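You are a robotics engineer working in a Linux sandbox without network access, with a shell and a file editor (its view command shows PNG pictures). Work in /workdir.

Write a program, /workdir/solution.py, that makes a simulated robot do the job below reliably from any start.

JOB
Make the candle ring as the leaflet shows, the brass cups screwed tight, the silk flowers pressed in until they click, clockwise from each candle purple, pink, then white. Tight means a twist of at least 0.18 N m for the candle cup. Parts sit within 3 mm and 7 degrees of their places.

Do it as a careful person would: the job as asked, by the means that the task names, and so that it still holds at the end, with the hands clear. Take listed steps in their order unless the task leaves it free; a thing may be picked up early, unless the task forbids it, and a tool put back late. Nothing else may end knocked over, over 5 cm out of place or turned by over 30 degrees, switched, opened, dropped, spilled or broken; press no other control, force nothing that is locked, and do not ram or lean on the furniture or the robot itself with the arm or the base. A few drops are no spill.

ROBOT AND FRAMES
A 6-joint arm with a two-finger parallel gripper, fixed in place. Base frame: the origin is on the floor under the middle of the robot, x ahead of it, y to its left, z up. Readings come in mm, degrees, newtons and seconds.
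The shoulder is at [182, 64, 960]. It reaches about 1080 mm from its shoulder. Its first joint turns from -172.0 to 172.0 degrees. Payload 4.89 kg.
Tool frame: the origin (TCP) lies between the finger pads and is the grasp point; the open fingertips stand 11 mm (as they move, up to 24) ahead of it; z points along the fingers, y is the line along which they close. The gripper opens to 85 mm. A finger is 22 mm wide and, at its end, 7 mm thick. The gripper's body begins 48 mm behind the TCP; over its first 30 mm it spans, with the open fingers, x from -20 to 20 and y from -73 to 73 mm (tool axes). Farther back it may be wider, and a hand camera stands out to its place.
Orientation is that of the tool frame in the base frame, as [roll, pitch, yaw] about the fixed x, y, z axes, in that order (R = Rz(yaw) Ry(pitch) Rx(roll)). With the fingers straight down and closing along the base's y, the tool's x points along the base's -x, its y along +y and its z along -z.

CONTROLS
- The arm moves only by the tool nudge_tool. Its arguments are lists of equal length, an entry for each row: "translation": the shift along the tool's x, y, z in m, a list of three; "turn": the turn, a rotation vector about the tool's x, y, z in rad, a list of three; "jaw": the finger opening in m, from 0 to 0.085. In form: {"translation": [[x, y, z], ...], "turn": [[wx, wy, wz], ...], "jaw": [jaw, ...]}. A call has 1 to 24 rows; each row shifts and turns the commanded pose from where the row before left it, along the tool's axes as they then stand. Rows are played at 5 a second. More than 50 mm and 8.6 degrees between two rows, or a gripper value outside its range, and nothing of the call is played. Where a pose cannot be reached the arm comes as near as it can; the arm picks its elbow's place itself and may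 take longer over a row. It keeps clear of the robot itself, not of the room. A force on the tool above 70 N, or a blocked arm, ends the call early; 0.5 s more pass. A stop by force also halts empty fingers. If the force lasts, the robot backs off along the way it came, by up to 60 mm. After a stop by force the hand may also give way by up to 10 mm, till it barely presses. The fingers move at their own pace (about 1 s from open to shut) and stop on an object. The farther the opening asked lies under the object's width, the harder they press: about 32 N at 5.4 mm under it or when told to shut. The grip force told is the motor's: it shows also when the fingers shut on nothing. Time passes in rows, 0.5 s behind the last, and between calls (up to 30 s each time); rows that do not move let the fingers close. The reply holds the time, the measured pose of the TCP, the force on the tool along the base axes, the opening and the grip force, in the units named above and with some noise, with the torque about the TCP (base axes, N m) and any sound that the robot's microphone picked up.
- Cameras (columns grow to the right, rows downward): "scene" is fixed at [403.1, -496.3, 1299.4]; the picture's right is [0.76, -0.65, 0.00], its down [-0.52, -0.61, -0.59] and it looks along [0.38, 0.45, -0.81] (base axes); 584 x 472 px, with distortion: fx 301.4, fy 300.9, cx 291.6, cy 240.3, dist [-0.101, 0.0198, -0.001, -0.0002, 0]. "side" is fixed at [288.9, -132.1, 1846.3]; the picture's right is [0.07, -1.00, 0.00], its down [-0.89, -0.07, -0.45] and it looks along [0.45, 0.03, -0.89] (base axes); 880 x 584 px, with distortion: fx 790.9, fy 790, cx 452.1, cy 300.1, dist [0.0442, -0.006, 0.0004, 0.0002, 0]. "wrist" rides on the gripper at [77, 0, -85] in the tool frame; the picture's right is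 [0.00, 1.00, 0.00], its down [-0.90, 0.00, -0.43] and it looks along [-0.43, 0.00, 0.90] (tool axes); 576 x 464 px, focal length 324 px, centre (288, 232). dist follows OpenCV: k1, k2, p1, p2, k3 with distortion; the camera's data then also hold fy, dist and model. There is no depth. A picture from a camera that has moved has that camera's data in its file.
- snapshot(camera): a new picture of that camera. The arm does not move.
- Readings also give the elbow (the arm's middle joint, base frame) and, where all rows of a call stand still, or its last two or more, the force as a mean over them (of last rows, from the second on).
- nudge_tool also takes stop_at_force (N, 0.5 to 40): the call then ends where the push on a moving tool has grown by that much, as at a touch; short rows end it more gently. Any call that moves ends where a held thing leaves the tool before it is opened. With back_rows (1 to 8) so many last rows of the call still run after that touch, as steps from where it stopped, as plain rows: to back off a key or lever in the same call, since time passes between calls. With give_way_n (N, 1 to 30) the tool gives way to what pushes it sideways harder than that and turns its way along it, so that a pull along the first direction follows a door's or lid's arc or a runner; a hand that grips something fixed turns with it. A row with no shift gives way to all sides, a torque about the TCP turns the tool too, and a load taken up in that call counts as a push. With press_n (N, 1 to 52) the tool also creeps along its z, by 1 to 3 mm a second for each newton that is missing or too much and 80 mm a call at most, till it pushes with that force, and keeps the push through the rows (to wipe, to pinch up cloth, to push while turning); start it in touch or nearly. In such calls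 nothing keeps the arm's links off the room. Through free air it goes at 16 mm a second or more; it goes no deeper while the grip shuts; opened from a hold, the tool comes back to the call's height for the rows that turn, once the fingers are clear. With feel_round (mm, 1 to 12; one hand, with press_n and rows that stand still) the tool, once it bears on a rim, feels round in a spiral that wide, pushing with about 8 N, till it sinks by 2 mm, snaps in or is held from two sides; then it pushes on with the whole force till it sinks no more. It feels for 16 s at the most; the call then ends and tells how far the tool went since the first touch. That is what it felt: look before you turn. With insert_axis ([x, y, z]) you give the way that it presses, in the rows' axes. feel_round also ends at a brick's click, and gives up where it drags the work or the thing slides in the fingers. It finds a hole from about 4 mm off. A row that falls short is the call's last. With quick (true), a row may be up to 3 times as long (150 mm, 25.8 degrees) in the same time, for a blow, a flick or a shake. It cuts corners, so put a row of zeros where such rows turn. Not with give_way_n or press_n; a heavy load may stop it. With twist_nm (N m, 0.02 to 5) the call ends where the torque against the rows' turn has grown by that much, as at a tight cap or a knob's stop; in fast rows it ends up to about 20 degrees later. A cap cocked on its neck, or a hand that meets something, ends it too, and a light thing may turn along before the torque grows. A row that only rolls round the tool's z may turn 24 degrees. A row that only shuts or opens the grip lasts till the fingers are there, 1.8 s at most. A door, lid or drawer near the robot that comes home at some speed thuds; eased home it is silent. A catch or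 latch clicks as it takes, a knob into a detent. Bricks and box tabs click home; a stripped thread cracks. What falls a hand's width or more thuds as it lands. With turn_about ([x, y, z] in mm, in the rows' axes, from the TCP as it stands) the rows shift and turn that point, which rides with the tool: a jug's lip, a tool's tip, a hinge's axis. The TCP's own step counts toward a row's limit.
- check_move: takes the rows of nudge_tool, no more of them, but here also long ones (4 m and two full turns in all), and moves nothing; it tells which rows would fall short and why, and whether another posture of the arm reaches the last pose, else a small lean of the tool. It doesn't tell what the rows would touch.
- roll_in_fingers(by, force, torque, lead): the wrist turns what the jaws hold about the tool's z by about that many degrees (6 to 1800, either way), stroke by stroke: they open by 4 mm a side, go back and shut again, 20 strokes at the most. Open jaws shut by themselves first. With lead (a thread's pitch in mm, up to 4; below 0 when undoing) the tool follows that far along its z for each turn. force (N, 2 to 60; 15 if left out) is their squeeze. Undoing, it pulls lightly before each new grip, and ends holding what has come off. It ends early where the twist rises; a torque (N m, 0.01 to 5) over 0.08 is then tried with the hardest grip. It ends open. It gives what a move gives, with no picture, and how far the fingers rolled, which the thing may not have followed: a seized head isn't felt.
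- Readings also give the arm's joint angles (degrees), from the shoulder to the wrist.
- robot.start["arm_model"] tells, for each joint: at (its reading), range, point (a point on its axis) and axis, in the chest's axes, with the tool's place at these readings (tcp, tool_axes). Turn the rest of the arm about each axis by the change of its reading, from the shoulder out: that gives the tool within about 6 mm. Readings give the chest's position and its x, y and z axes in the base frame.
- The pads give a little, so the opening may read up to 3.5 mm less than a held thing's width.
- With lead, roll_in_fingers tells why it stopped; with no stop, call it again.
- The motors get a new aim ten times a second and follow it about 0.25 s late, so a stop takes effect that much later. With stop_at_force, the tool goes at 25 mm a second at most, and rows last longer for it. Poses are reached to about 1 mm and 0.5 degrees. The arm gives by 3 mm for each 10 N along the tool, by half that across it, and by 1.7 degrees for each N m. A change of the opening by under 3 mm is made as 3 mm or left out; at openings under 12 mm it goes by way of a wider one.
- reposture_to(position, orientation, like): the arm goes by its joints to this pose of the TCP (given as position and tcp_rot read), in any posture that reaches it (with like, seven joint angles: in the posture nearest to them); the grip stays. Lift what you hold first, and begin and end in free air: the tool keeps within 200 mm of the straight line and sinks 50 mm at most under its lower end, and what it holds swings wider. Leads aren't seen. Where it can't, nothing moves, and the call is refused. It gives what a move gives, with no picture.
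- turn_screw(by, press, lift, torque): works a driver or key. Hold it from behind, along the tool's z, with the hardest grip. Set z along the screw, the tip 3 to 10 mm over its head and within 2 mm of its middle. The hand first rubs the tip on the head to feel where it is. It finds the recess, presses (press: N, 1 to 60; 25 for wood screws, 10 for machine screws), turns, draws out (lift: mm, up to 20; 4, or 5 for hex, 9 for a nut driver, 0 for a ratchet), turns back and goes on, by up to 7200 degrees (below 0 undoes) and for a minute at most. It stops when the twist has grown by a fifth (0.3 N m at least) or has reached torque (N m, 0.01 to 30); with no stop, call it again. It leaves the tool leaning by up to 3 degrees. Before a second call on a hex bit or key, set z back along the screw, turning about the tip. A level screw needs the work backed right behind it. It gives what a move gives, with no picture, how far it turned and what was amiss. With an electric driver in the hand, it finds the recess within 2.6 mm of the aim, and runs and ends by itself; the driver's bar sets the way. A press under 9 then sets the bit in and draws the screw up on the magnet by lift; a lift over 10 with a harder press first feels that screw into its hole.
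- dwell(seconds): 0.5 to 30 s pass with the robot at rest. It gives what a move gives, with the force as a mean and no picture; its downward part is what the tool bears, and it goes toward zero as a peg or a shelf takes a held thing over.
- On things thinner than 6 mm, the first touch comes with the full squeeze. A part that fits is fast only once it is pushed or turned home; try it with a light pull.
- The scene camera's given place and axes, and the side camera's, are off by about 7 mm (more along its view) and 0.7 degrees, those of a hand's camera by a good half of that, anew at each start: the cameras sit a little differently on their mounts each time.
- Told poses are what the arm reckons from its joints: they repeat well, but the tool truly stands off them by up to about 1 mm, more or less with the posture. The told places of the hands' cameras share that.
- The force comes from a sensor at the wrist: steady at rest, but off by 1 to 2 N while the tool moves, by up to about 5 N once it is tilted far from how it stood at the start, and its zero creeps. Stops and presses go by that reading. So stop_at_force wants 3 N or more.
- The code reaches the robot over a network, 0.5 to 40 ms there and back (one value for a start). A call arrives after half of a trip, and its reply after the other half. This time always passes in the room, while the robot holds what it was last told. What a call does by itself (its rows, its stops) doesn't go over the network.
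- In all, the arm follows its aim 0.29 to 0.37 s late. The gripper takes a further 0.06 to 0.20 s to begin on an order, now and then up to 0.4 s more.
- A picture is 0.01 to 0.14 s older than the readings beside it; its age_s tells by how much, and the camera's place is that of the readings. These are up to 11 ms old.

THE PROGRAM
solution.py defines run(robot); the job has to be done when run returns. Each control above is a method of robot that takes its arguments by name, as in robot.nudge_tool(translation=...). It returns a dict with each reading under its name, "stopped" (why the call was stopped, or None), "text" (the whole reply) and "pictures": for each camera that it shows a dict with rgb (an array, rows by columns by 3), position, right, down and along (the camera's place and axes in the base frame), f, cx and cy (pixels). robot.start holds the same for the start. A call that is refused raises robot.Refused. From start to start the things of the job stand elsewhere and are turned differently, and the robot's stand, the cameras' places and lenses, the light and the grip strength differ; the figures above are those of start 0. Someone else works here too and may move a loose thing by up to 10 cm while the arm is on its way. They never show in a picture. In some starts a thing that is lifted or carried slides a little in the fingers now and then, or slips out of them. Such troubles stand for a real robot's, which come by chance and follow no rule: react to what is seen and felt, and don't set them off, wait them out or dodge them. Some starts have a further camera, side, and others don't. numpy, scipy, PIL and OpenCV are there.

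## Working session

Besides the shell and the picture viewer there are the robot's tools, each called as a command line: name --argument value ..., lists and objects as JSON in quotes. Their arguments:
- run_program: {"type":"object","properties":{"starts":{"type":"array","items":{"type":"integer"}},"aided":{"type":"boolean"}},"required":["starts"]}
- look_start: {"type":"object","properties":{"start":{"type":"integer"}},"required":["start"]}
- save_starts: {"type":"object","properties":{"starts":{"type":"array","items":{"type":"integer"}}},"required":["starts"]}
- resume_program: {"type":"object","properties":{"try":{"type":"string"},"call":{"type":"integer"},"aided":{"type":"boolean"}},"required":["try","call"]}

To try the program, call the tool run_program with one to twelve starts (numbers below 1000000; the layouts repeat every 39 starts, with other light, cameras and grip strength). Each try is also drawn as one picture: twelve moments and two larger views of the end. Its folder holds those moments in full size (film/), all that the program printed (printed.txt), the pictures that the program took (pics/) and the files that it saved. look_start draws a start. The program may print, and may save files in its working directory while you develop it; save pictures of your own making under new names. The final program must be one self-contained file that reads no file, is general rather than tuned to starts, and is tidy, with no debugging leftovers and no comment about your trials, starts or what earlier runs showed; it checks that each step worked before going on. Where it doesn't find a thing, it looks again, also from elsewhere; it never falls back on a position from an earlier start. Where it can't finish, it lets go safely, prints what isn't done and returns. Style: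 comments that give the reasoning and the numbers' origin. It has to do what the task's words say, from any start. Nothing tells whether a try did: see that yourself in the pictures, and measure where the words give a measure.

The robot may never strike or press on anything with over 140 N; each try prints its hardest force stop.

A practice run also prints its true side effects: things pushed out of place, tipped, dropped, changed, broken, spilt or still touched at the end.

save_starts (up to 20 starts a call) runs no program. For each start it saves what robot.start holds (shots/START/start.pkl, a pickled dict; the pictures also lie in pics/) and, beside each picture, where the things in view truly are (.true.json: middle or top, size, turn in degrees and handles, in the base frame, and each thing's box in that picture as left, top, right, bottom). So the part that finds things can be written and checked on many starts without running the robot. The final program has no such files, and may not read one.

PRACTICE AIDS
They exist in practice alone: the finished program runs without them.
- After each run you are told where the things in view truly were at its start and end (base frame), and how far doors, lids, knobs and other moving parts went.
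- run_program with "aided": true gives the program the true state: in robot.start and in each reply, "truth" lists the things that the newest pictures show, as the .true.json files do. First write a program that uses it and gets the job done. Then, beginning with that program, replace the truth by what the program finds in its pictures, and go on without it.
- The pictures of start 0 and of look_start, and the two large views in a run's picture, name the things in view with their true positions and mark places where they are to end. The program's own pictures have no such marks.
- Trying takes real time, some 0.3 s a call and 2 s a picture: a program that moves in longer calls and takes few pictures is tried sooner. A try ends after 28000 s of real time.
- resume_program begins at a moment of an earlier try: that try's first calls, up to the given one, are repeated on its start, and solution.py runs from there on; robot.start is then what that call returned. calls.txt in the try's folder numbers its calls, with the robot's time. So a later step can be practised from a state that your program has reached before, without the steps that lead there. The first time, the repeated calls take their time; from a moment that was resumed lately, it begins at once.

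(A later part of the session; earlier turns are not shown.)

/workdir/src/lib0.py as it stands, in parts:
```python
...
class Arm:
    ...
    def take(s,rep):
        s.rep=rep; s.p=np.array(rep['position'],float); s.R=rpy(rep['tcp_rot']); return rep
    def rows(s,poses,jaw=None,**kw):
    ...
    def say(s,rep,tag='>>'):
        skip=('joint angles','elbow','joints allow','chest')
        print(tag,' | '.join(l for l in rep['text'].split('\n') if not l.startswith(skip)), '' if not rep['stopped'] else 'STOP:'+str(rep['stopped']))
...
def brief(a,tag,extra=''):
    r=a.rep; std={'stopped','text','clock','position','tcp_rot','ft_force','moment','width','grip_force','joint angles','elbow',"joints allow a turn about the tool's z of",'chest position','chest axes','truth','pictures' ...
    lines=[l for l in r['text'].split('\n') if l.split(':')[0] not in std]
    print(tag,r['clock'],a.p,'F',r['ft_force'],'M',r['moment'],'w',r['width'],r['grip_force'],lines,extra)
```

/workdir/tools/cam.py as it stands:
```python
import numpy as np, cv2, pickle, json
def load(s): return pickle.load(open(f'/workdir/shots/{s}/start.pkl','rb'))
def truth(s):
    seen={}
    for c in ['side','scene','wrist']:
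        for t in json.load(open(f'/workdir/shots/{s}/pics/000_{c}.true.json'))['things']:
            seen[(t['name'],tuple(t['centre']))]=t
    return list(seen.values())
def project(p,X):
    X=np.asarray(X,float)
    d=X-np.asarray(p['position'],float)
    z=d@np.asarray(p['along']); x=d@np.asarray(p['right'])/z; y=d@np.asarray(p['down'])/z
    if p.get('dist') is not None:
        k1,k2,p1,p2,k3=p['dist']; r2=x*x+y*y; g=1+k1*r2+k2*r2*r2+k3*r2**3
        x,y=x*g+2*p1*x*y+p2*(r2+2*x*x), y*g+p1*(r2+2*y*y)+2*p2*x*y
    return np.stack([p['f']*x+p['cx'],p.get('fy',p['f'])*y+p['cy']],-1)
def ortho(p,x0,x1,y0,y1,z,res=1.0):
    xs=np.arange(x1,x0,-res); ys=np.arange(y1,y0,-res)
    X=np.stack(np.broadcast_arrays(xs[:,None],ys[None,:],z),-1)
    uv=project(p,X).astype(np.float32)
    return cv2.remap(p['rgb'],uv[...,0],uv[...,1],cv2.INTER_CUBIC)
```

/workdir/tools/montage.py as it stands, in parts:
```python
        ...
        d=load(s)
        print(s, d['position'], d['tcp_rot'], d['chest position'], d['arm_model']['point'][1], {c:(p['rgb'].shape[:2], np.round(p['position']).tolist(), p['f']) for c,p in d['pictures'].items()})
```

View /workdir/v/a.png

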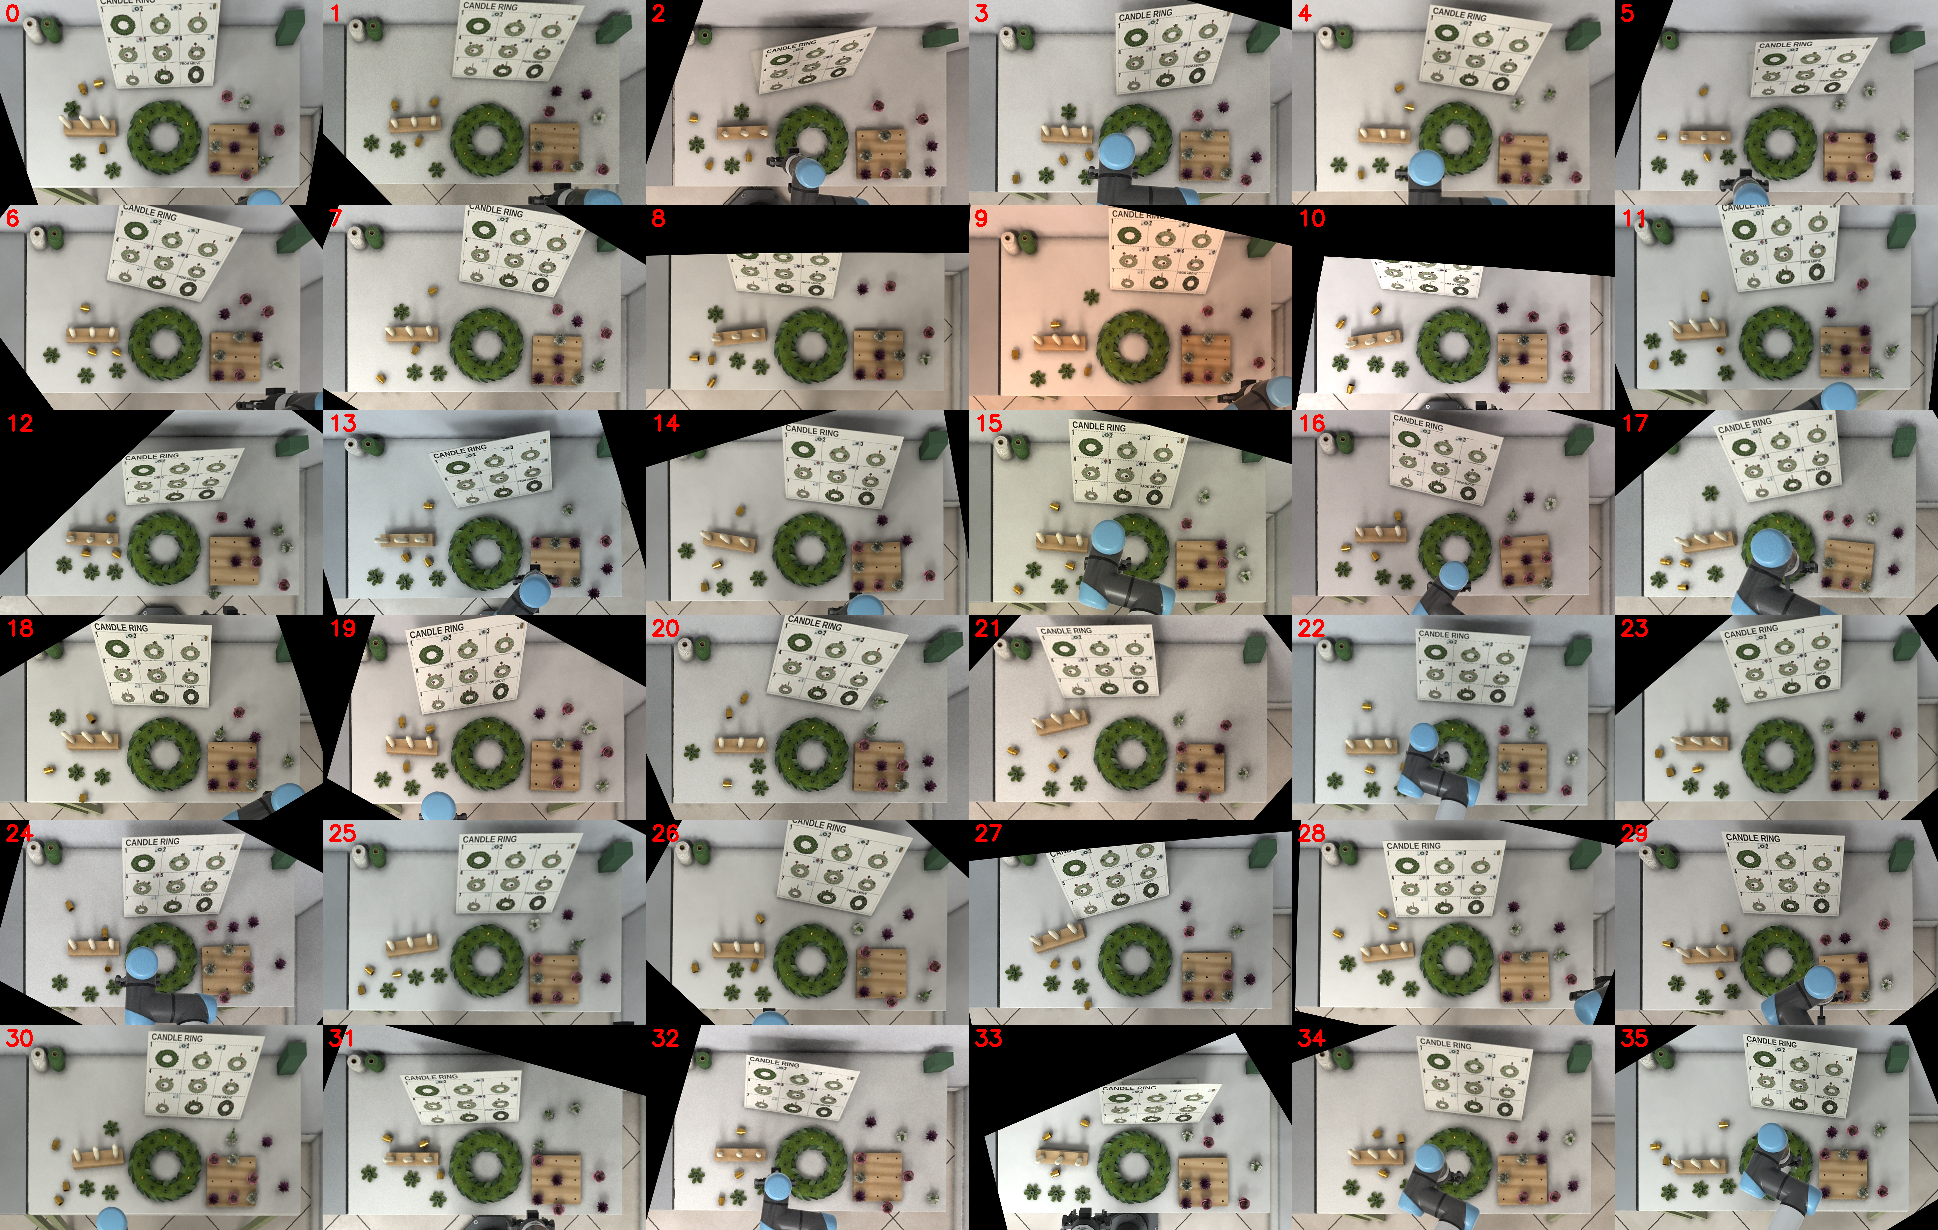

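View /workdir/v/b.png

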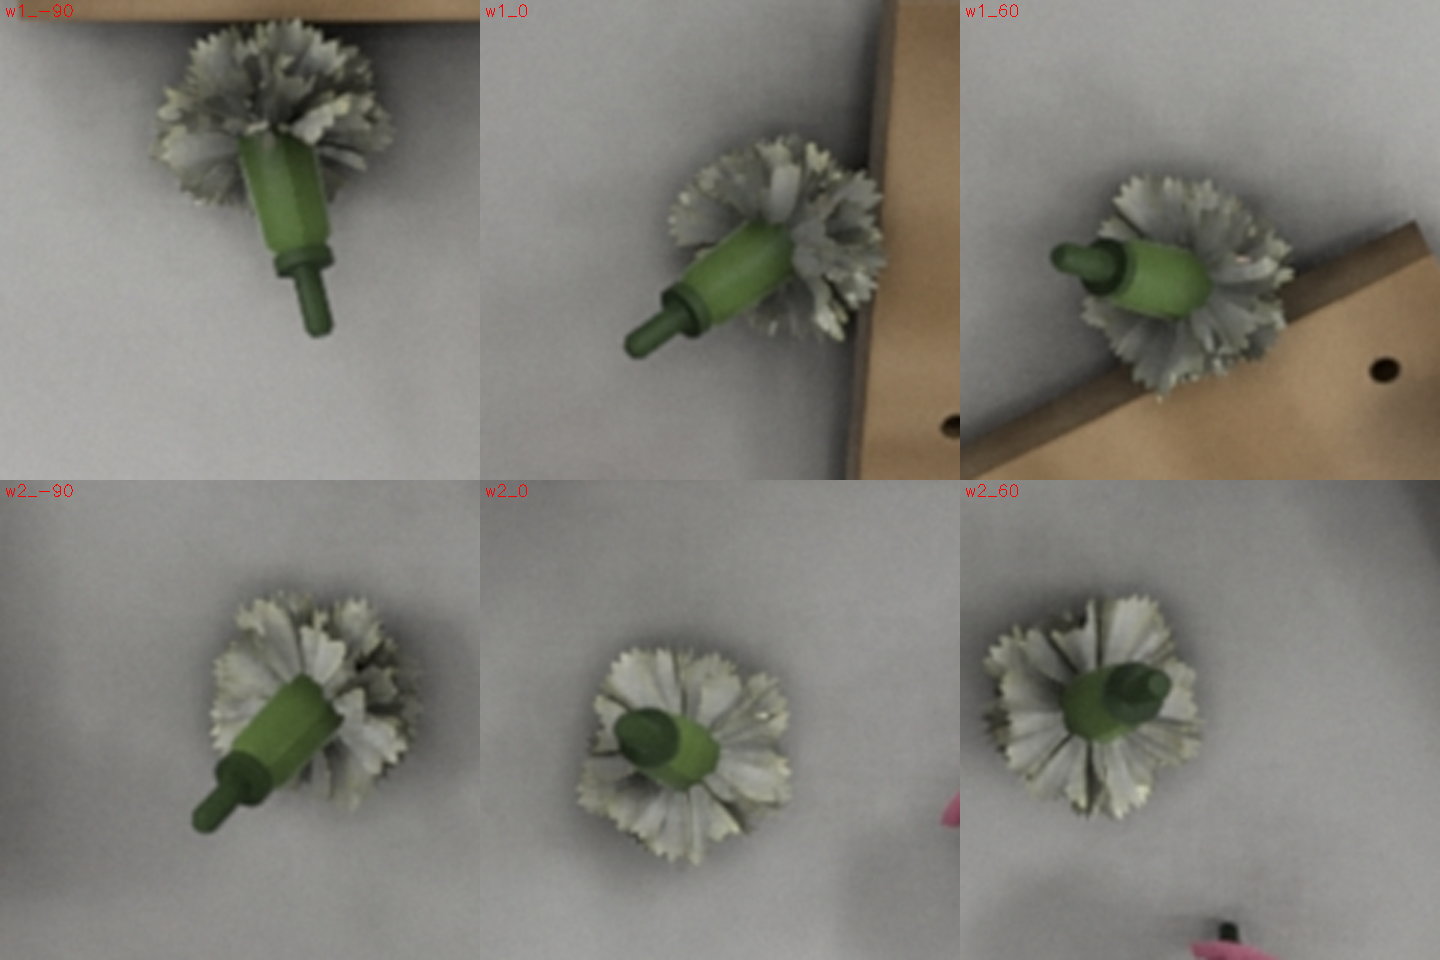

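```bash
cd /workdir
cat > src/a_core.py <<'EOF'
"""Builds the candle ring: collars, cups, pink, purple and white flowers, candles.

Everything is found with the wrist camera, which is first calibrated on the ring.
Lengths are in mm, angles in degrees, forces in N, all in the robot's base frame.
The parts' sizes were measured from pictures and with the gripper.
"""
import cv2
import numpy as np
from scipy import ndimage
from scipy.optimize import least_squares
from scipy.spatial.transform import Rotation

UP = np.array([0.0, 0.0, 1.0])
FINGERS_DOWN = np.diag([-1.0, 1.0, -1.0])

# The ring has twelve places, 30 degrees apart; every fourth one is a stud.
# Heights count from the bench top.
RING_RADIUS = 115.0
RING_HALF_WIDTH = 48.0
MOSS_TOP = 22.0
SOCKET_TOP = 38.0
STUD_TOP = 42.0
BOARD_TOP = 20.0
PEG_LENGTH = 14.0


class Trouble(Exception):
    """A step did not work; the caller looks again and tries anew."""


# ---------------------------------------------------------------- geometry

def norm(v):
    return np.linalg.norm(v, axis=-1)


def unit(v):
    v = np.asarray(v, float)
    return v / np.maximum(norm(v), 1e-9)[..., None]


def turn(axis, degrees):
    """Rotation matrix (or matrices) about an axis."""
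    return Rotation.from_rotvec(unit(axis) * np.radians(degrees)[..., None]).as_matrix()


def heading(degrees):
    a = np.radians(degrees)
    return np.stack([np.cos(a), np.sin(a), np.zeros_like(a)], -1)


def bearing(v):
    v = np.asarray(v)
    return np.degrees(np.arctan2(v[..., 1], v[..., 0]))


def angle_between(a, b):
    return np.degrees(np.arccos(np.clip(np.sum(unit(a) * unit(b), -1), -1, 1)))


def wrap(degrees, period=360.0):
    return (degrees + period / 2) % period - period / 2


def tool_axes(yaw, lean=0.0):
    """Fingers closing level and leaning towards the heading `yaw`.

    A positive lean puts the camera on the low side, a negative one on the high side.
    """
    yaw, lean = np.broadcast_arrays(np.asarray(yaw, float), np.asarray(lean, float))
    return turn(UP, yaw) @ turn([0, 1, 0], -lean) @ FINGERS_DOWN


def square_to(axis):
    """Two unit vectors square to an axis and to each other."""
    first = unit(np.cross(axis, UP if abs(axis[2]) < 0.9 else [1.0, 0, 0]))
    return first, np.cross(axis, first)


def tip_reach(opening):
    """How far the fingertips stand ahead of the TCP: 11 mm open, 24.3 shut (57 mm links)."""
    return 11.0 + 0.957 * (np.sqrt(57.15 ** 2 - (opening / 2 - 4.9) ** 2) - 43.04)


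# -------------------------------------------------------------- kinematics

class Kinematics:
    """Closed-form model of the six-joint arm, elbow up, for many poses at once."""

    def __init__(self, start):
        model = start["arm_model"]
        point, axis = np.array(model["point"]), np.array(model["axis"])
        self.base = np.array(start["chest position"]) + [point[0, 0], point[0, 1], point[1, 2]]
        self.upper = norm(np.cross(point[3] - point[1], axis[1]))
        self.fore = norm(np.cross(point[4] - point[3], axis[1]))
        self.side = (point[6] - point[0]) @ axis[1]
        self.link = norm(np.cross(point[6] - point[5], axis[6]))
        self.hand = (np.array(model["tcp"]) - point[5]) @ axis[6]
        # Stay off the joints' ends, the stretched elbow and the wrist's singular poses.
        limits = np.array(model["range"])[[0, 1, 3, 4, 5, 6]] + [5.0, -5.0]
        limits[2, 0] = 10.0
        limits[3] = 15.0, 255.0
        limits[4] = 22.0, 158.0
        self.low, self.high = limits.T

    def joints(self, p, axes):
        """Joint angles for tool poses, and whether the arm can take them."""
        z = axes[..., 2]
        wrist = p - self.hand * z - self.base
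        swing = bearing(wrist) - np.degrees(
            np.arcsin(self.side / np.maximum(norm(wrist[..., :2]), self.side)))
        out, across = heading(swing), heading(swing + 90)
        link = unit(np.cross(z, across))
        end = wrist - self.link * link
        r, h = np.sum(end * out, -1), end[..., 2]
        cosine = (r * r + h * h - self.upper ** 2 - self.fore ** 2) / (2 * self.upper * self.fore)
        elbow = np.arccos(np.clip(cosine, -1, 1))
        shoulder = np.arctan2(r, h) - np.arctan2(self.fore * np.sin(elbow),
                                                 self.upper + self.fore * np.cos(elbow))
        pitch = shoulder + elbow + np.pi / 2 - np.arctan2(np.sum(link * out, -1), link[..., 2])
        roll = np.arctan2(np.sum(np.cross(link, -axes[..., 0]) * z, -1),
                          np.sum(link * -axes[..., 0], -1))
        q = np.stack([swing, np.degrees(shoulder), np.degrees(elbow), np.degrees(pitch),
                      angle_between(z, across), np.degrees(roll)], -1)
        return q, np.all((q >= self.low) & (q <= self.high), -1)

    def chain(self, q):
        """TCP, tool axes and the links' corner points for joint angles."""
        out, across = heading(q[..., 0]), heading(q[..., 0] + 90)

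        def in_plane(degrees):
            a = np.radians(degrees)[..., None]
            return np.sin(a) * out + np.cos(a) * UP

        elbow = self.base + self.upper * in_plane(q[..., 1])
        end = elbow + self.fore * in_plane(q[..., 1] + q[..., 2])
        link = in_plane(q[..., 1] + q[..., 2] - q[..., 3] + 90)
        corner = end + self.side * across
        wrist = corner + self.link * link
        bend, roll = np.radians(q[..., 4:5]), np.radians(q[..., 5:6])
        z = np.cos(bend) * across + np.sin(bend) * np.cross(across, link)
        x = -(np.cos(roll) * link + np.sin(roll) * np.cross(z, link))
        axes = np.stack([x, np.cross(z, x), z], -1)
        return wrist + self.hand * z, axes, (elbow, end, corner, wrist)

    def link_balls(self, q):
        """Centres and radii of balls that cover the forearm and the wrist housings."""
        elbow, end, corner, wrist = self.chain(q)[2]
        centres = [elbow + (end - elbow) * t for t in (0.3, 0.5, 0.65, 0.8, 0.9)]
        centres += [end + (corner - end) * t for t in (-0.2, 0.1, 0.4, 0.7, 1.0)]
        centres += [corner + (wrist - corner) * t for t in (-0.25, 0.35, 0.7, 1.0)]
        return np.stack(centres, -2), np.full(len(centres), 50.0)


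def hand_balls(opening):
    """Balls (x, y, z, radius in the tool frame) that cover gripper, camera and flange."""
    half, tip = opening / 2, tip_reach(opening)
    finger = [(8, half + 3.5, tip - 3, 3.6), (3, half + 3.5, tip - 3, 3.6),
              (7, half + 5, tip - 11, 5), (5, half + 7, tip - 21, 7.5),
              (4, half + 9, tip - 33, 10), (5, half + 12, tip - 47, 13),
              (3, half + 14, tip - 60, 17), (0, 42 + half / 4, -62, 21),
              (0, 42, -80, 22), (0, 18, -70, 22)]
    balls = [(sx * x, sy * y, z, r) for x, y, z, r in finger
             for sy in (1, -1) for sx in ((1, -1) if x else (1,))]
    balls += [(0, 0, z, 42) for z in (-112, -140, -170, -200, -235, -265)]
    balls += [(82, y, -96, 22) for y in (-8, 8)] + [(55, 0, -105, 22)]
    return np.array(balls, float)


# ---------------------------------------------------------------- obstacles

class Obstacles:
    """What the arm has to keep clear of: the bench and simple shapes standing on it."""

    def __init__(self, bench):
        self.bench = bench
        self.posts = []     # x, y, radius, top, radius of the circle it is swept round
        self.blocks = []    # centre, yaw, half sizes, top
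        self.solids = []    # convex solids, as rows of outward normal and offset

    def gaps(self, centres, radii):
        """Distance of each ball from the nearest shape; the bench itself is left out."""
        gap = np.full(centres.shape[:-1], 500.0)
        x, y, z = np.moveaxis(centres, -1, 0)
        for px, py, radius, top, sweep in self.posts:
            out = np.abs(np.hypot(x - px, y - py) - sweep) - radius
            gap = np.minimum(gap, self._corner(out, z - top))
        for centre, yaw, half, top in self.blocks:
            local = np.abs((centres - centre) @ turn(UP, yaw))[..., :2] - half
            out = self._corner(local[..., 0], local[..., 1])
            gap = np.minimum(gap, self._corner(out, z - top))
        for faces in self.solids:
            gap = np.minimum(gap, np.max(centres @ faces[:, :3].T - faces[:, 3], -1))
        return gap - radii

    @staticmethod
    def _corner(a, b):
        return np.hypot(np.maximum(a, 0), np.maximum(b, 0)) + np.minimum(np.maximum(a, b), 0)

    def room(self, kinematics, q, opening, load=None):
        """Least clearance of arm, hand and load for joint angles.

        The fingertips are placed to a millimetre and have to work close to things,
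        so their clearance counts threefold, and over the bare bench tenfold.
        """
        p, axes, _ = kinematics.chain(q)
        balls = hand_balls(opening)
        weight = np.where(balls[:, 3] <= 10, 3.0, np.where(balls[:, 3] <= 17, 2.0, 1.0))
        if load is not None:
            balls, weight = np.vstack([balls, load]), np.r_[weight, np.ones(len(load))]
        centres = p[..., None, :] + balls[:, :3] @ np.swapaxes(axes, -1, -2)
        links, radii = kinematics.link_balls(q)
        centres, radii = np.concatenate([centres, links], -2), np.r_[balls[:, 3], radii]
        weight = np.r_[weight, np.ones(links.shape[-2])]
        over_bench = (centres[..., 2] - radii - self.bench) * np.where(weight == 3, 10.0, weight)
        column = norm(centres[..., :2] - kinematics.base[:2]) - radii - 110.0
        column[..., len(balls):len(balls) + 3] = 500.0
        return np.minimum(np.minimum(self.gaps(centres, radii) * weight, over_bench), column).min(-1)
EOF
cat > src/b_arm.py <<'EOF'


# ------------------------------------------------------------------ motion

class Arm:
    """Moves the tool, turning poses in the base frame into the robot's rows."""

    ROW_SHIFT, ROW_TURN, ROWS = 42.0, 7.5, 24    # just inside the limits of a call

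    def __init__(self, robot):
        self.robot = robot
        self.kinematics = Kinematics(robot.start)
        self.jaw = 85.0
        self.load = None    # balls in the tool frame that cover the held part
        self.heard = ""
        self.take(robot.start)

    def take(self, reply):
        self.reply = reply
        self.p = np.array(reply["position"], float)
        self.axes = Rotation.from_euler("xyz", reply["tcp_rot"], degrees=True).as_matrix()
        self.q = np.array(reply["joint angles"], float)[[0, 1, 3, 4, 5, 6]]
        self.width = reply["width"]
        self.force = np.array(reply.get("mean force", reply["ft_force"]), float)
        self.heard += "".join(line for line in reply["text"].splitlines() if "heard" in line)
        return reply

    def play(self, points, frames, **options):
        """One call through the given poses, reckoned from the measured pose."""
        p, axes, shifts, turns = self.p, self.axes, [], []
        for point, frame in zip(points, frames):
            shifts.append((axes.T @ (point - p) / 1000).tolist())
            turns.append(Rotation.from_matrix(axes.T @ frame).as_rotvec().tolist())
            p, axes = point, frame
        return self.take(self.robot.nudge_tool(translation=shifts, turn=turns,
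                                               jaw=[self.jaw / 1000] * len(shifts), **options))

    def stay(self, rows=1, **options):
        return self.play([self.p] * rows, [self.axes] * rows, **options)

    def grip(self, opening):
        self.jaw = float(np.clip(opening, 0, 85))
        self.stay(2)
        return self.width

    def shift(self, by, step=ROW_SHIFT, rest=0, **options):
        """A straight move by a vector. Being relative, it is safe to use under load."""
        rows = min(self.ROWS - rest, max(1, int(np.ceil(norm(by) / step))))
        points = [self.p + np.asarray(by) * min(k, rows) / rows for k in range(1, rows + rest + 1)]
        return self.play(points, [self.axes] * len(points), **options)

    def line(self, p, axes=None, step=ROW_SHIFT, **options):
        """A short straight move to a pose, with a last row at rest to let the arm settle."""
        swing = Rotation.from_matrix(self.axes.T @ (self.axes if axes is None else axes)).as_rotvec()
        rows = max(norm(p - self.p) / step, np.degrees(norm(swing)) / self.ROW_TURN)
        rows = int(np.clip(np.ceil(rows), 1, self.ROWS - 1))
        part = np.minimum(np.arange(1, rows + 2) / rows, 1)[:, None]
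        frames = self.axes @ Rotation.from_rotvec(part * swing).as_matrix()
        return self.play(self.p + part * (p - self.p), frames, **options)

    def settle(self, p, axes, within=0.45):
        """Trim the pose in free air; the joints stick by about half a millimetre."""
        for _ in range(4):
            askew = np.degrees(Rotation.from_matrix(self.axes.T @ axes).magnitude())
            if norm(self.p - p) < within and askew < 0.35:
                return
            self.line(p, axes)
        if norm(self.p - p) > 3:
            raise Trouble("the arm did not get to its pose")

    def touch(self, by, force=3.0, step=2.0):
        """Move slowly by a vector; true if the tool met something on the way."""
        reply = self.shift(by, step, stop_at_force=force)
        if reply["stopped"] and "left the tool" in reply["stopped"]:
            raise Trouble("the part slipped out")
        return bool(reply["stopped"])

    def _raised(self, q, height):
        """Joint angles for the same tool axes at a height, drawn in if that is out of reach."""
        p, axes, _ = self.kinematics.chain(q)
        inward = unit((self.kinematics.base - p) * [1, 1, 0])
        options = p + max(height - p[2], 0) * UP + np.arange(0, 200, 15)[:, None] * inward
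        angles, ok = self.kinematics.joints(options, np.tile(axes, (len(options), 1, 1)))
        return angles[np.argmax(ok)] if ok.any() else q

    @staticmethod
    def _trace(corners):
        """Joint angles at most 1.5 degrees apart along a path with the given corners."""
        legs = [np.linspace(a, b, 2 + int(np.abs(b - a).max() / 1.5))[1:]
                for a, b in zip(corners, corners[1:])]
        return np.vstack([corners[0]] + legs)

    def route(self, goal, obstacles):
        """The lowest path by the joints that keeps 30 mm of room, or as much as its ends have."""
        opening = max(self.jaw, self.width)
        ends = obstacles.room(self.kinematics, np.array([self.q, goal]), opening, self.load)
        ready = self.kinematics.joints(
            self.kinematics.base + 480 * heading((self.q[0] + goal[0]) / 2 + 16) + 80 * UP,
            FINGERS_DOWN)[0]
        ready[5] = (self.q[5] + goal[5]) / 2
        paths = [[self.q, goal]]
        for via in ([], [ready]):
            paths += [[self.q, self._raised(self.q, obstacles.bench + h), *via,
                       self._raised(goal, obstacles.bench + h), goal]
                      for h in (130, 170, 220, 280, 350)]
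        best, best_spare = None, -np.inf
        for corners in paths:
            trace = self._trace(corners)
            gone = np.r_[0, np.cumsum(norm(np.diff(self.kinematics.chain(trace)[0], axis=0))
                                      + 2 * norm(np.diff(trace[:, 3:], axis=0)))]
            wanted = np.minimum(30, np.minimum(ends[0] - 4 + gone / 6,
                                               ends[1] - 4 + (gone[-1] - gone) / 6))
            room = obstacles.room(self.kinematics, trace, opening, self.load)
            spare = (room - wanted).min()
            if spare >= 0:
                return trace
            if spare > best_spare and room.min() > min(3, ends.min() - 4):
                best, best_spare = trace, spare
        if best is None:
            raise Trouble("no free way for the arm")
        return best

    def travel(self, p, axes, obstacles):
        """Go to a pose round the obstacles, starting and ending gently."""
        goal, ok = self.kinematics.joints(np.asarray(p, float), axes)
        if not ok:
            raise Trouble("a pose is out of reach")
        trace = self.route(goal, obstacles)
        points, frames, _ = self.kinematics.chain(trace)
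        swings = Rotation.from_matrix(np.swapaxes(frames[:-1], 1, 2) @ frames[1:]).magnitude()
        effort = np.maximum(norm(np.diff(points, axis=0)) / self.ROW_SHIFT,
                            np.degrees(swings) / self.ROW_TURN)
        effort = np.r_[0, np.cumsum(effort + 1e-6)]
        rows = int(np.ceil(effort[-1])) + 1
        marks = np.minimum((np.arange(1, rows + 2) - 0.5) / (rows - 0.5 + 1e-6), 1) * effort[-1]
        path = np.stack([np.interp(marks, effort, joint) for joint in trace.T], -1)
        points, frames, _ = self.kinematics.chain(path)
        points[-1], frames[-1] = p, axes
        for part in np.array_split(np.arange(len(path)), int(np.ceil(len(path) / self.ROWS))):
            reply = self.play(points[part], frames[part])
            if reply["stopped"] or norm(self.p - points[part[-1]]) > 15:
                raise Trouble("a move was cut short: %s" % reply["stopped"])
EOF
cat > src/dev.py <<'EOF'


import pickle, builtins
_log=open('log.txt','w')
def print(*a,**k):
    builtins.print(*a,file=_log,**k); _log.flush()
np.set_printoptions(precision=1,suppress=True,linewidth=200)
def things(a,name,near=None):
    t=[t for t in a.reply.get('truth') or [] if name in t['name']]
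    if near is not None: t.sort(key=lambda t:np.linalg.norm(np.array(t['centre'])[:2]-np.array(near)[:2])); t=t[:1]
    return [(x['centre'],x['yaw'],x['tilt'],x['foot_top_z']) for x in t]
def brief(a,tag,extra=''):
    r=a.reply; std={'stopped','text','clock','position','tcp_rot','ft_force','moment','width','grip_force','joint angles','elbow',"joints allow a turn about the tool's z of",'chest position','chest axes','truth','pictures','mean force'}
    lines=[l[:200].split('; the commanded')[0] for l in r['text'].split('\n') if l.split(':')[0] not in std]
    print(tag,r['clock'],a.p,'F',r['ft_force'],'M',r['moment'],'w',r['width'],r['grip_force'],lines,extra)
def snap(a,name,cam='wrist'):
    rep=a.robot.snapshot(camera=cam)
    p=dict(rep['pictures'][cam]); p['tcp']=a.p.copy(); p['R']=a.axes.copy(); p['truth']=rep.get('truth'); p['width']=a.width; p['keys']=list(rep.keys())
    pickle.dump(p,open(f'{name}.pkl','wb')); return p
EOF
python3 - <<'EOF'
import pickle
exec(open('/workdir/src/a_core.py').read())
for s in [0,5,7]:
    d=pickle.load(open(f'/workdir/shots/{s}/start.pkl','rb')); k=Kinematics(d)
    print(k.base,k.upper,k.fore,k.side,k.link,k.hand)
    R=Rotation.from_euler('xyz',d['tcp_rot'],degrees=True).as_matrix()
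    q,ok=k.joints(np.array(d['position']),R); print(q.round(1),d['joint angles'],ok); print(k.chain(q)[0],abs(k.chain(q)[1]-R).max())
R=Rotation.from_euler('xyz',[-179.7, 50.2, -179.4],degrees=True).as_matrix(); q=k.joints(np.array([571.1, -55.0, 834.2]),R)[0]; print(q.round(1),[-33.7, 34.5, 0.0, 147.0, 226.4, 64.7, -23.5],k.chain(q)[0],abs(k.chain(q)[1]-R).max(), abs(tool_axes(0,50)-R).max())
# white flower poses from earlier pictures (hand-picked pixels)
import sys; sys.path.insert(0,'/workdir/tools')
x=np.load('/workdir/v/cal0.npy')
def ray(n,uv):
    p=pickle.load(open(f'/workdir/runs/006_start0/{n}.pkl','rb')); Rc=np.array([p['right'],p['down'],p['along']]).T
    o=p['position']+Rc@x[:3]; Rc=Rc@Rotation.from_rotvec(x[3:]*.01).as_matrix()
    u=208+(uv[0]%480+.5)/3-.5; v=152+(uv[1]%480+.5)/3-.5
    return o,unit(Rc@[(u-288)/p['f'],(v-232)/p['f'],1])
def tri(L):
    A=0;b=0
    for n,uv in L:
        o,d=ray(n,uv); M=np.eye(3)-np.outer(d,d); A=A+M; b=b+M@o
    return np.linalg.solve(A,b)+[0,0,4]
for w,tips,bases in [('w1',[(319,325),(637,346),(1065,258)],[(277,135),(775,245),(1185,285)]),('w2',[(205,820),(630,730),(1158,683)],[(320,700),(690,755),(1092,708)])]:
    ns=[f'{w}_-90',f'{w}_0',f'{w}_60']; t=tri(zip(ns,tips)); b=tri(zip(ns,bases)); print(t.round(1),b.round(1),norm(t-b),angle_between(t-b,UP),bearing(t-b))
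EOF
```

```text
[ 59.9   0.  960.1] 425.0145540936108 391.9565635740542 134.06927000000002 100.02693459456907 242.07647999999998
[-62.4  -5.8 115.7 109.9  90.  -62.4] [-62.4, -5.9, 0.0, 115.8, 109.9, 90.0, -62.4] True
[ 375.8 -315.  1007.4] 9.957992501029599e-17
[ 60.    0.  959.9] 425.0003560689445 392.0688032379949 134.12808 99.94630579455652 242.0886
[ -7.1  -2.2 102.8 100.7  89.9  -7.2] [-7.1, -2.2, 0.0, 102.8, 100.6, 89.9, -7.1] True
[ 542.4   75.5 1070.7] 4.440892098500626e-16
[ 6.000e+01 -1.000e-01  9.601e+02] 425.0176743914873 392.00432431180565 134.09373000000002 100.00395615841252 242.12049
[ 20.6  -7.5 109.1 101.7  89.9  20.8] [20.6, -7.6, 0.0, 109.1, 101.7, 89.9, 20.7] True
[ 414.3  276.3 1061. ] 2.5392014879610514e-16
[-33.7  34.5 147.  226.4  64.6 -23.5] [-33.7, 34.5, 0.0, 147.0, 226.4, 64.7, -23.5] [571.1 -55.  834.2] 2.237793284010081e-16 0.00670309058372137
[ 657.9 -513.7  791.7] [ 649.7 -484.3  762.8] 42.11312488909568 46.60038281628669 -74.48064856562655
[ 880.1 -414.6  795.4] [ 904.7 -404.6  759.9] 44.30790646172548 36.69701196135211 -158.00794086162196
```

```bash
cd /workdir
cat >> src/dev.py <<'EOF'
RC=np.array([756.1,-55.8,0])
def place(k): return RC+115*heading(177.1-30*k)
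def obs0():
    o=Obstacles(740.)
    o.posts+=[(755,-55,48,770,115),(755,-55,8,782,115)]+[(793,y,11,878,0) for y in (180,260,340)]
    o.blocks+=[(np.array([704,-354,0.]),0.,np.array([105,105]),760),(np.array([793,260,0.]),0.,np.array([25,110]),772)]
    o.posts+=[(x,y,27,817,0) for x,y in [(622,-272),(704,-354),(786,-436),(704,-272),(585,-402),(773,-541),(914,-323)]]
    o.solids+=[np.array([[-.9,0,.43,-.9*960+.43*740],[0,1,0,150],[0,-1,0,270],[0,0,1,1030]])]
    return o
EOF
cat > src/e5.py <<'EOF'
def run(robot):
    a=Arm(robot); o=obs0(); D=FINGERS_DOWN
    def over(p,R,back=40,d=None):
        d=-R[:,2] if d is None else d
        a.travel(p+back*d,R,o); a.settle(p+back*d,R); a.line(p,R); a.settle(p,R)
    a.jaw=36; over(np.array([616,171,772.]),D); a.grip(0); a.shift([0,0,40])
    q=place(0); over(q+(782+7+24.3+3)*UP,D,20); a.touch([0,0,-26],4); a.grip(36); a.shift([0,0,60])
    c=np.array([707,212,754.]); ax=heading(4); R=tool_axes(4,38); P=c-ax*6-R[:,2]*(24.3-6)
    a.jaw=44; over(P,R); snap(a,'cup0'); a.grip(0); brief(a,'grip',things(a,'cup',c)); foot=a.axes.T@(c+ax*18-a.p); a.shift([0,0,60]); snap(a,'cup1')
    R2=tool_axes(90,-52); P2=np.array([630,190,740.])-R2@foot
    over(P2+4*UP,R2,30,UP); brief(a,'above',things(a,'cup',P2)); snap(a,'cup2'); snap(a,'side1','side')
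    a.touch([0,0,-10]); brief(a,'down',things(a,'cup',P2)); a.grip(44); a.shift(-R2[:,2]*50); brief(a,'left',things(a,'cup',P2))
    t=np.array(things(a,'cup',P2)[0][0])*[1,1,0]
    a.travel(t+850*UP,D,o); snap(a,'cup3'); over(t+(776-20+24.3)*UP,D); a.grip(0); brief(a,'grip',things(a,'cup',P2)); a.shift([0,0,60]); snap(a,'cup4')
    over(q+(782+16+24.3+3)*UP,D,20); brief(a,'over',things(a,'cup',q))
    a.touch([0,0,-14],5); brief(a,'touch',things(a,'cup',q)); snap(a,'cup5')
    for i in range(3):
        a.take(robot.roll_in_fingers(by=900,force=25,torque=0.25,lead=1.0)); brief(a,'roll',things(a,'cup',q)+things(a,'ring')+things(a,'collar',q))
    a.grip(50); a.shift([0,0,60]); snap(a,'cup6')
    # candle
    a.jaw=45; over(np.array([793,180,875-40+24.3]),D,60); a.grip(0); brief(a,'candle'); a.shift([0,0,50],10); brief(a,'lift',things(a,'candle',a.p)); snap(a,'can0')
    a.load=np.array([[0,0,z,11.] for z in (40,60,80,100)]); o.posts=[p for p in o.posts if p[1]!=180]
    over(q+(812+87+24.3+3)*UP,D,20); snap(a,'can1')
    for i in range(8):
        a.shift([0,0,-4],rest=2); brief(a,'push',things(a,'candle',a.p))
        if a.force[2]>25: break
    a.shift([0,0,3]); a.grip(45); a.load=None; a.shift([0,0,70]); brief(a,'end',things(a,'candle',a.p)); snap(a,'can2')
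    # look at the hand
    sc=robot.start['pictures']['scene']
    a.travel(np.array([560,-330,1000.]),tool_axes(-40,0),o); snap(a,'hand0','scene'); snap(a,'hand1','side')
    # white
    tip=np.array([880.1,-414.6,795.4]); ax=unit(heading(-158)*np.sin(np.radians(36.7))+UP*np.cos(np.radians(36.7)))
    g=tip-ax*26; R=tool_axes(22,0); P=g-R[:,2]*(24.3-7)
    a.jaw=34; over(P,R); snap(a,'w0'); a.grip(0); brief(a,'calyx'); a.shift([0,0,70]); snap(a,'w1')
    # put back at a nearer spot, same attitude
    R=tool_axes(-70,0); P=np.array([860,-230,P[2]]); 
    a.travel(np.array([600,150,P[2]+40]),R,o); a.line(a.p-37*UP); a.touch([0,0,-10]); brief(a,'wdown'); a.grip(34); a.shift([0,0,50]); snap(a,'w2'); a.shift([0,0,50]); snap(a,'w3')
EOF
cat src/a_core.py src/b_arm.py src/dev.py src/e5.py > solution.py
```

```text
(no output)
```

run_program --starts '[0]' --aided true

```text
start 0: the program crashed; ended at 267 s after 113 calls; force stops 0; side effects: none; picture: runs/007_start0/film.png
truly, at the start (base frame, mm): moss ring middle [755.0, -55.0, 761.0], turned 87.0 degrees; leaf collar middle [616.0, 171.0, 746.0], turned 169.0 degrees; dinner candle middle [793.0, 340.0, 811.0], turned -90.0 degrees; leaf collar middle [884.0, 347.0, 746.0], turned -77.0 degrees; dinner candle middle [793.0, 260.0, 811.0], turned -90.0 degrees; leaf collar middle [652.0, 323.0, 746.0], turned 60.0 degrees; dinner candle middle [793.0, 180.0, 811.0], turned -90.0 degrees; candle cup middle [990.0, 226.0, 754.0], turned -76.0 degrees; candle cup middle [963.0, 295.0, 754.0], turned -157.0 degrees; candle cup middle [707.0, 212.0, 754.0], turned 4.0 degrees; silk chrysanthemum middle [622.0, -272.0, 767.0], turned -90.0 degrees; silk chrysanthemum middle [704.0, -354.0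, 767.0], turned -90.0 degrees; silk chrysanthemum middle [786.0, -436.0, 767.0], turned -90.0 degrees; silk rose middle [585.0, -402.0, 771.0], turned -72.0 degrees; silk rose middle [773.0, -541.0, 771.0], turned -58.0 degrees; silk rose middle [914.0, -323.0, 771.0], turned 151.0 degrees
truly, at the end (base frame, mm): moss ring middle [755.0, -56.0, 761.0], turned 87.0 degrees; leaf collar middle [641.0, -50.0, 768.0], turned 171.0 degrees; dinner candle middle [793.0, 340.0, 811.0], turned -90.0 degrees; leaf collar middle [884.0, 347.0, 746.0], turned -77.0 degrees; dinner candle middle [793.0, 260.0, 811.0], turned -90.0 degrees; leaf collar middle [652.0, 323.0, 746.0], turned 60.0 degrees; dinner candle middle [641.0, -50.0, 851.0], turned -90.0 degrees; candle cup middle [990.0, 226.0, 754.0], turned -76.0 degrees; candle cup middle [963.0, 295.0, 754.0], turned -157.0 degrees; candle cup middle [641.0, -50.0, 792.0], turned 85.0 degrees; silk chrysanthemum middle [622.0, -272.0, 767.0], turned -90.0 degrees; silk chrysanthemum middle [704.0, -354.0, 767.0], turned -90.0 degrees; silk chrysanthemum middle [786.0, -436.0, 767.0], turned -90.0 degrees; silk rose middle [585.0, -402.0, 771.0], turned -72.0 degrees; silk rose middle [773.0, -541.0, 771.0], turned -58.0 degrees; silk rose middle [914.0, -323.0, 771.0], turned 151.0 degrees
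Traceback (most recent call last):
  File "solution.py", line 422, in run
    a.jaw=34; over(P,R); snap(a,'w0'); a.grip(0); brief(a,'calyx'); a.shift([0,0,70]); snap(a,'w1')
              ~~~~^^^^^
  File "solution.py", line 393, in over
    a.travel(p+back*d,R,o); a.settle(p+back*d,R); a.line(p,R); a.settle(p,R)
    ~~~~~~~~^^^^^^^^^^^^^^
  File "solution.py", line 345, in travel
    raise Trouble("a pose is out of reach")
<run_path>.Trouble: a pose is out of reach
```

```bash
cd /workdir/runs/007_start0; cut -c1-400 log.txt;  python3 - <<'EOF'
import pickle,cv2,numpy as np,sys
sys.path.insert(0,'/workdir/tools')
from cam import *
ims=[cv2.resize(pickle.load(open(n+'.pkl','rb'))['rgb'][130:430,138:438,::-1],(400,400),interpolation=cv2.INTER_CUBIC) for n in ['cup0','cup2','cup4','cup6','can0','can2']]
for n in ['hand0','hand1']:
    p=pickle.load(open(n+'.pkl','rb')); im=p['rgb'][:,:,::-1].copy()
    im=cv2.resize(np.clip(im*1.6,0,255).astype(np.uint8),None,fx=2,fy=2,interpolation=cv2.INTER_CUBIC)
    exec(open('/workdir/src/a_core.py').read())
    for b in hand_balls(45):
        X=p['tcp']+p['R']@b[:3]; uv=project(p,X)*2; r=b[3]*2*p['f']/((X-p['position'])@p['along'])
        if b[0]>50 or b[3]<30: cv2.circle(im,tuple(np.round(uv).astype(int)),int(r),(0,0,255),1)
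    c=(project(p,p['tcp']+p['R']@[20,0,-60])*2).astype(int); im=cv2.copyMakeBorder(im,200,200,200,200,0)
    ims.append(im[c[1]:c[1]+400,c[0]:c[0]+400])
cv2.imwrite('/workdir/v/a.png',np.vstack([np.hstack(ims[:4]),np.hstack(ims[4:])]))
print(p['keys'])
EOF
```

```text
grip 42.7 [690.  211.  768.6] F [-0.3, -0.8, 1.6] M [0.07, 0.11, 0.08] w 27.9 31.2 [] [([707.0, 213.0, 754.0], 88.0, 90, [740.0, 768.0])]
above 58.8 [630.1 204.6 779.1] F [1.2, -0.2, -0.5] M [0.08, 0.1, -0.16] w 27.9 32.4 [] [([630.0, 191.0, 761.0], 92.0, 0, [743.0, 779.0])]
down 60.3 [630.2 204.5 776.2] F [1.3, -0.7, 1.1] M [0.13, 0.12, -0.14] w 27.9 32.0 ['stopped in row 4: the force on the tool changed by as much as was asked'] [([630.0, 191.0, 758.0], 92.0, 0, [740.0, 776.0])]
left 62.9 [629.9 244.  806.6] F [1.4, -0.6, -0.2] M [0.05, 0.1, -0.18] w 44.1 0.1 [] [([630.0, 191.0, 758.0], 92.0, 0, [740.0, 776.0])]
grip 77.9 [629.7 190.4 780.4] F [-0.1, 0.0, 0.6] M [0.02, -0.02, 0.0] w 27.9 32.3 [] [([630.0, 191.0, 758.0], 92.0, 0, [740.0, 776.0])]
over 91.4 [641.  -50.4 824.9] F [-0.2, -0.4, -0.7] M [0.06, -0.04, -0.01] w 27.9 31.8 [] [([641.0, -50.0, 803.0], 92.0, 1, [784.0, 821.0])]
touch 93.1 [641.  -50.7 818.2] F [0.4, -0.6, 0.7] M [0.02, 0.03, 0.0] w 27.9 31.7 ['stopped in row 5: the force on the tool changed by as much as was asked'] [([641.0, -50.0, 796.0], 92.0, 0, [778.0, 814.0])]
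roll 159.6 [641.2 -50.2 816.4] F [0.0, -0.2, 0.1] M [0.02, -0.03, -0.01] w 42.0 0.1 ['fingers rolled: 900.0', 'strokes: 7'] [([641.0, -50.0, 793.0], -87.0, 0, [775.0, 811.0]), ([755.0, -56.0, 761.0], 87.0, 0, [740.0, 782.0]), ([641.0, -50.0, 768.0], 172.0, 0, [762.0, 774.0])]
roll 210.6 [641.7 -50.3 815.7] F [0.2, -0.5, -0.1] M [0.06, 0.02, 0.0] w 42.3 0.0 ['fingers rolled: 549.0', 'strokes: 6'] [([641.0, -50.0, 792.0], 85.0, 0, [774.0, 810.0]), ([755.0, -56.0, 761.0], 87.0, 0, [740.0, 782.0]), ([641.0, -50.0, 768.0], 171.0, 0, [762.0, 774.0])]
roll 224.2 [641.6 -50.2 815.8] F [0.1, -0.4, -0.1] M [0.04, 0.0, 0.0] w 41.7 0.1 ['fingers rolled: 0.0', 'strokes: 2'] [([641.0, -50.0, 792.0], 85.0, 0, [774.0, 810.0]), ([755.0, -56.0, 761.0], 87.0, 0, [740.0, 782.0]), ([641.0, -50.0, 768.0], 171.0, 0, [762.0, 774.0])]
candle 235.6 [793.2 180.  859.2] F [0.2, -0.5, 0.8] M [0.08, 0.01, 0.0] w 20.7 31.7 [] 
lift 237.3 [793.  180.1 908.6] F [0.3, -0.1, -0.7] M [0.02, 0.03, -0.02] w 20.7 31.4 [] [([793.0, 180.0, 861.0], -90.0, 0, [797.0, 925.0])]
push 251.3 [641.1 -49.6 922.2] F [0.0, -0.1, 0.3] M [0.02, -0.02, -0.01] w 20.7 31.6 [] [([641.0, -50.0, 875.0], -90.0, 1, [811.0, 938.0])]
push 252.6 [641.2 -49.7 918.1] F [0.1, -0.1, 0.8] M [0.0, -0.01, 0.01] w 20.7 31.4 [] [([641.0, -50.0, 870.0], -90.0, 1, [807.0, 934.0])]
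push 253.9 [641.1 -49.5 914.2] F [0.0, -0.6, 0.3] M [0.08, 0.0, 0.01] w 20.7 31.3 [] [([641.0, -50.0, 867.0], -90.0, 1, [803.0, 930.0])]
push 255.3 [641.3 -49.7 910.2] F [-0.4, -0.1, 0.2] M [0.02, -0.07, 0.01] w 20.7 31.7 [] [([641.0, -50.0, 792.0], 85.0, 0, [774.0, 810.0])]
push 256.6 [641.4 -49.7 906.3] F [0.2, -0.4, 0.2] M [0.05, 0.02, 0.01] w 20.7 32.1 [] [([641.0, -50.0, 792.0], 85.0, 0, [774.0, 810.0])]
push 257.9 [641.4 -49.5 902.1] F [-0.4, -0.4, 0.3] M [0.04, -0.05, 0.01] w 20.7 31.8 [] [([641.0, -49.0, 854.0], -90.0, 0, [791.0, 918.0])]
push 259.2 [641.4 -49.6 899.2] F [-0.1, -1.0, 3.2] M [0.15, 0.05, 0.01] w 20.7 32.1 [] [([641.0, -50.0, 792.0], 85.0, 0, [774.0, 810.0])]
push 260.5 [641.5 -49.8 899.2] F [-1.8, -0.4, 12.8] M [0.18, 0.14, 0.04] w 20.7 31.7 [] [([641.0, -50.0, 851.0], -90.0, 0, [788.0, 915.0])]
end 264.5 [640.  -49.9 967.6] F [0.1, -0.6, -0.1] M [0.1, 0.0, -0.02] w 45.6 0.1 [] [([641.0, -50.0, 851.0], -90.0, 0, [788.0, 915.0])]
['stopped', 'text', 'taken', 'truth', 'pictures']
```

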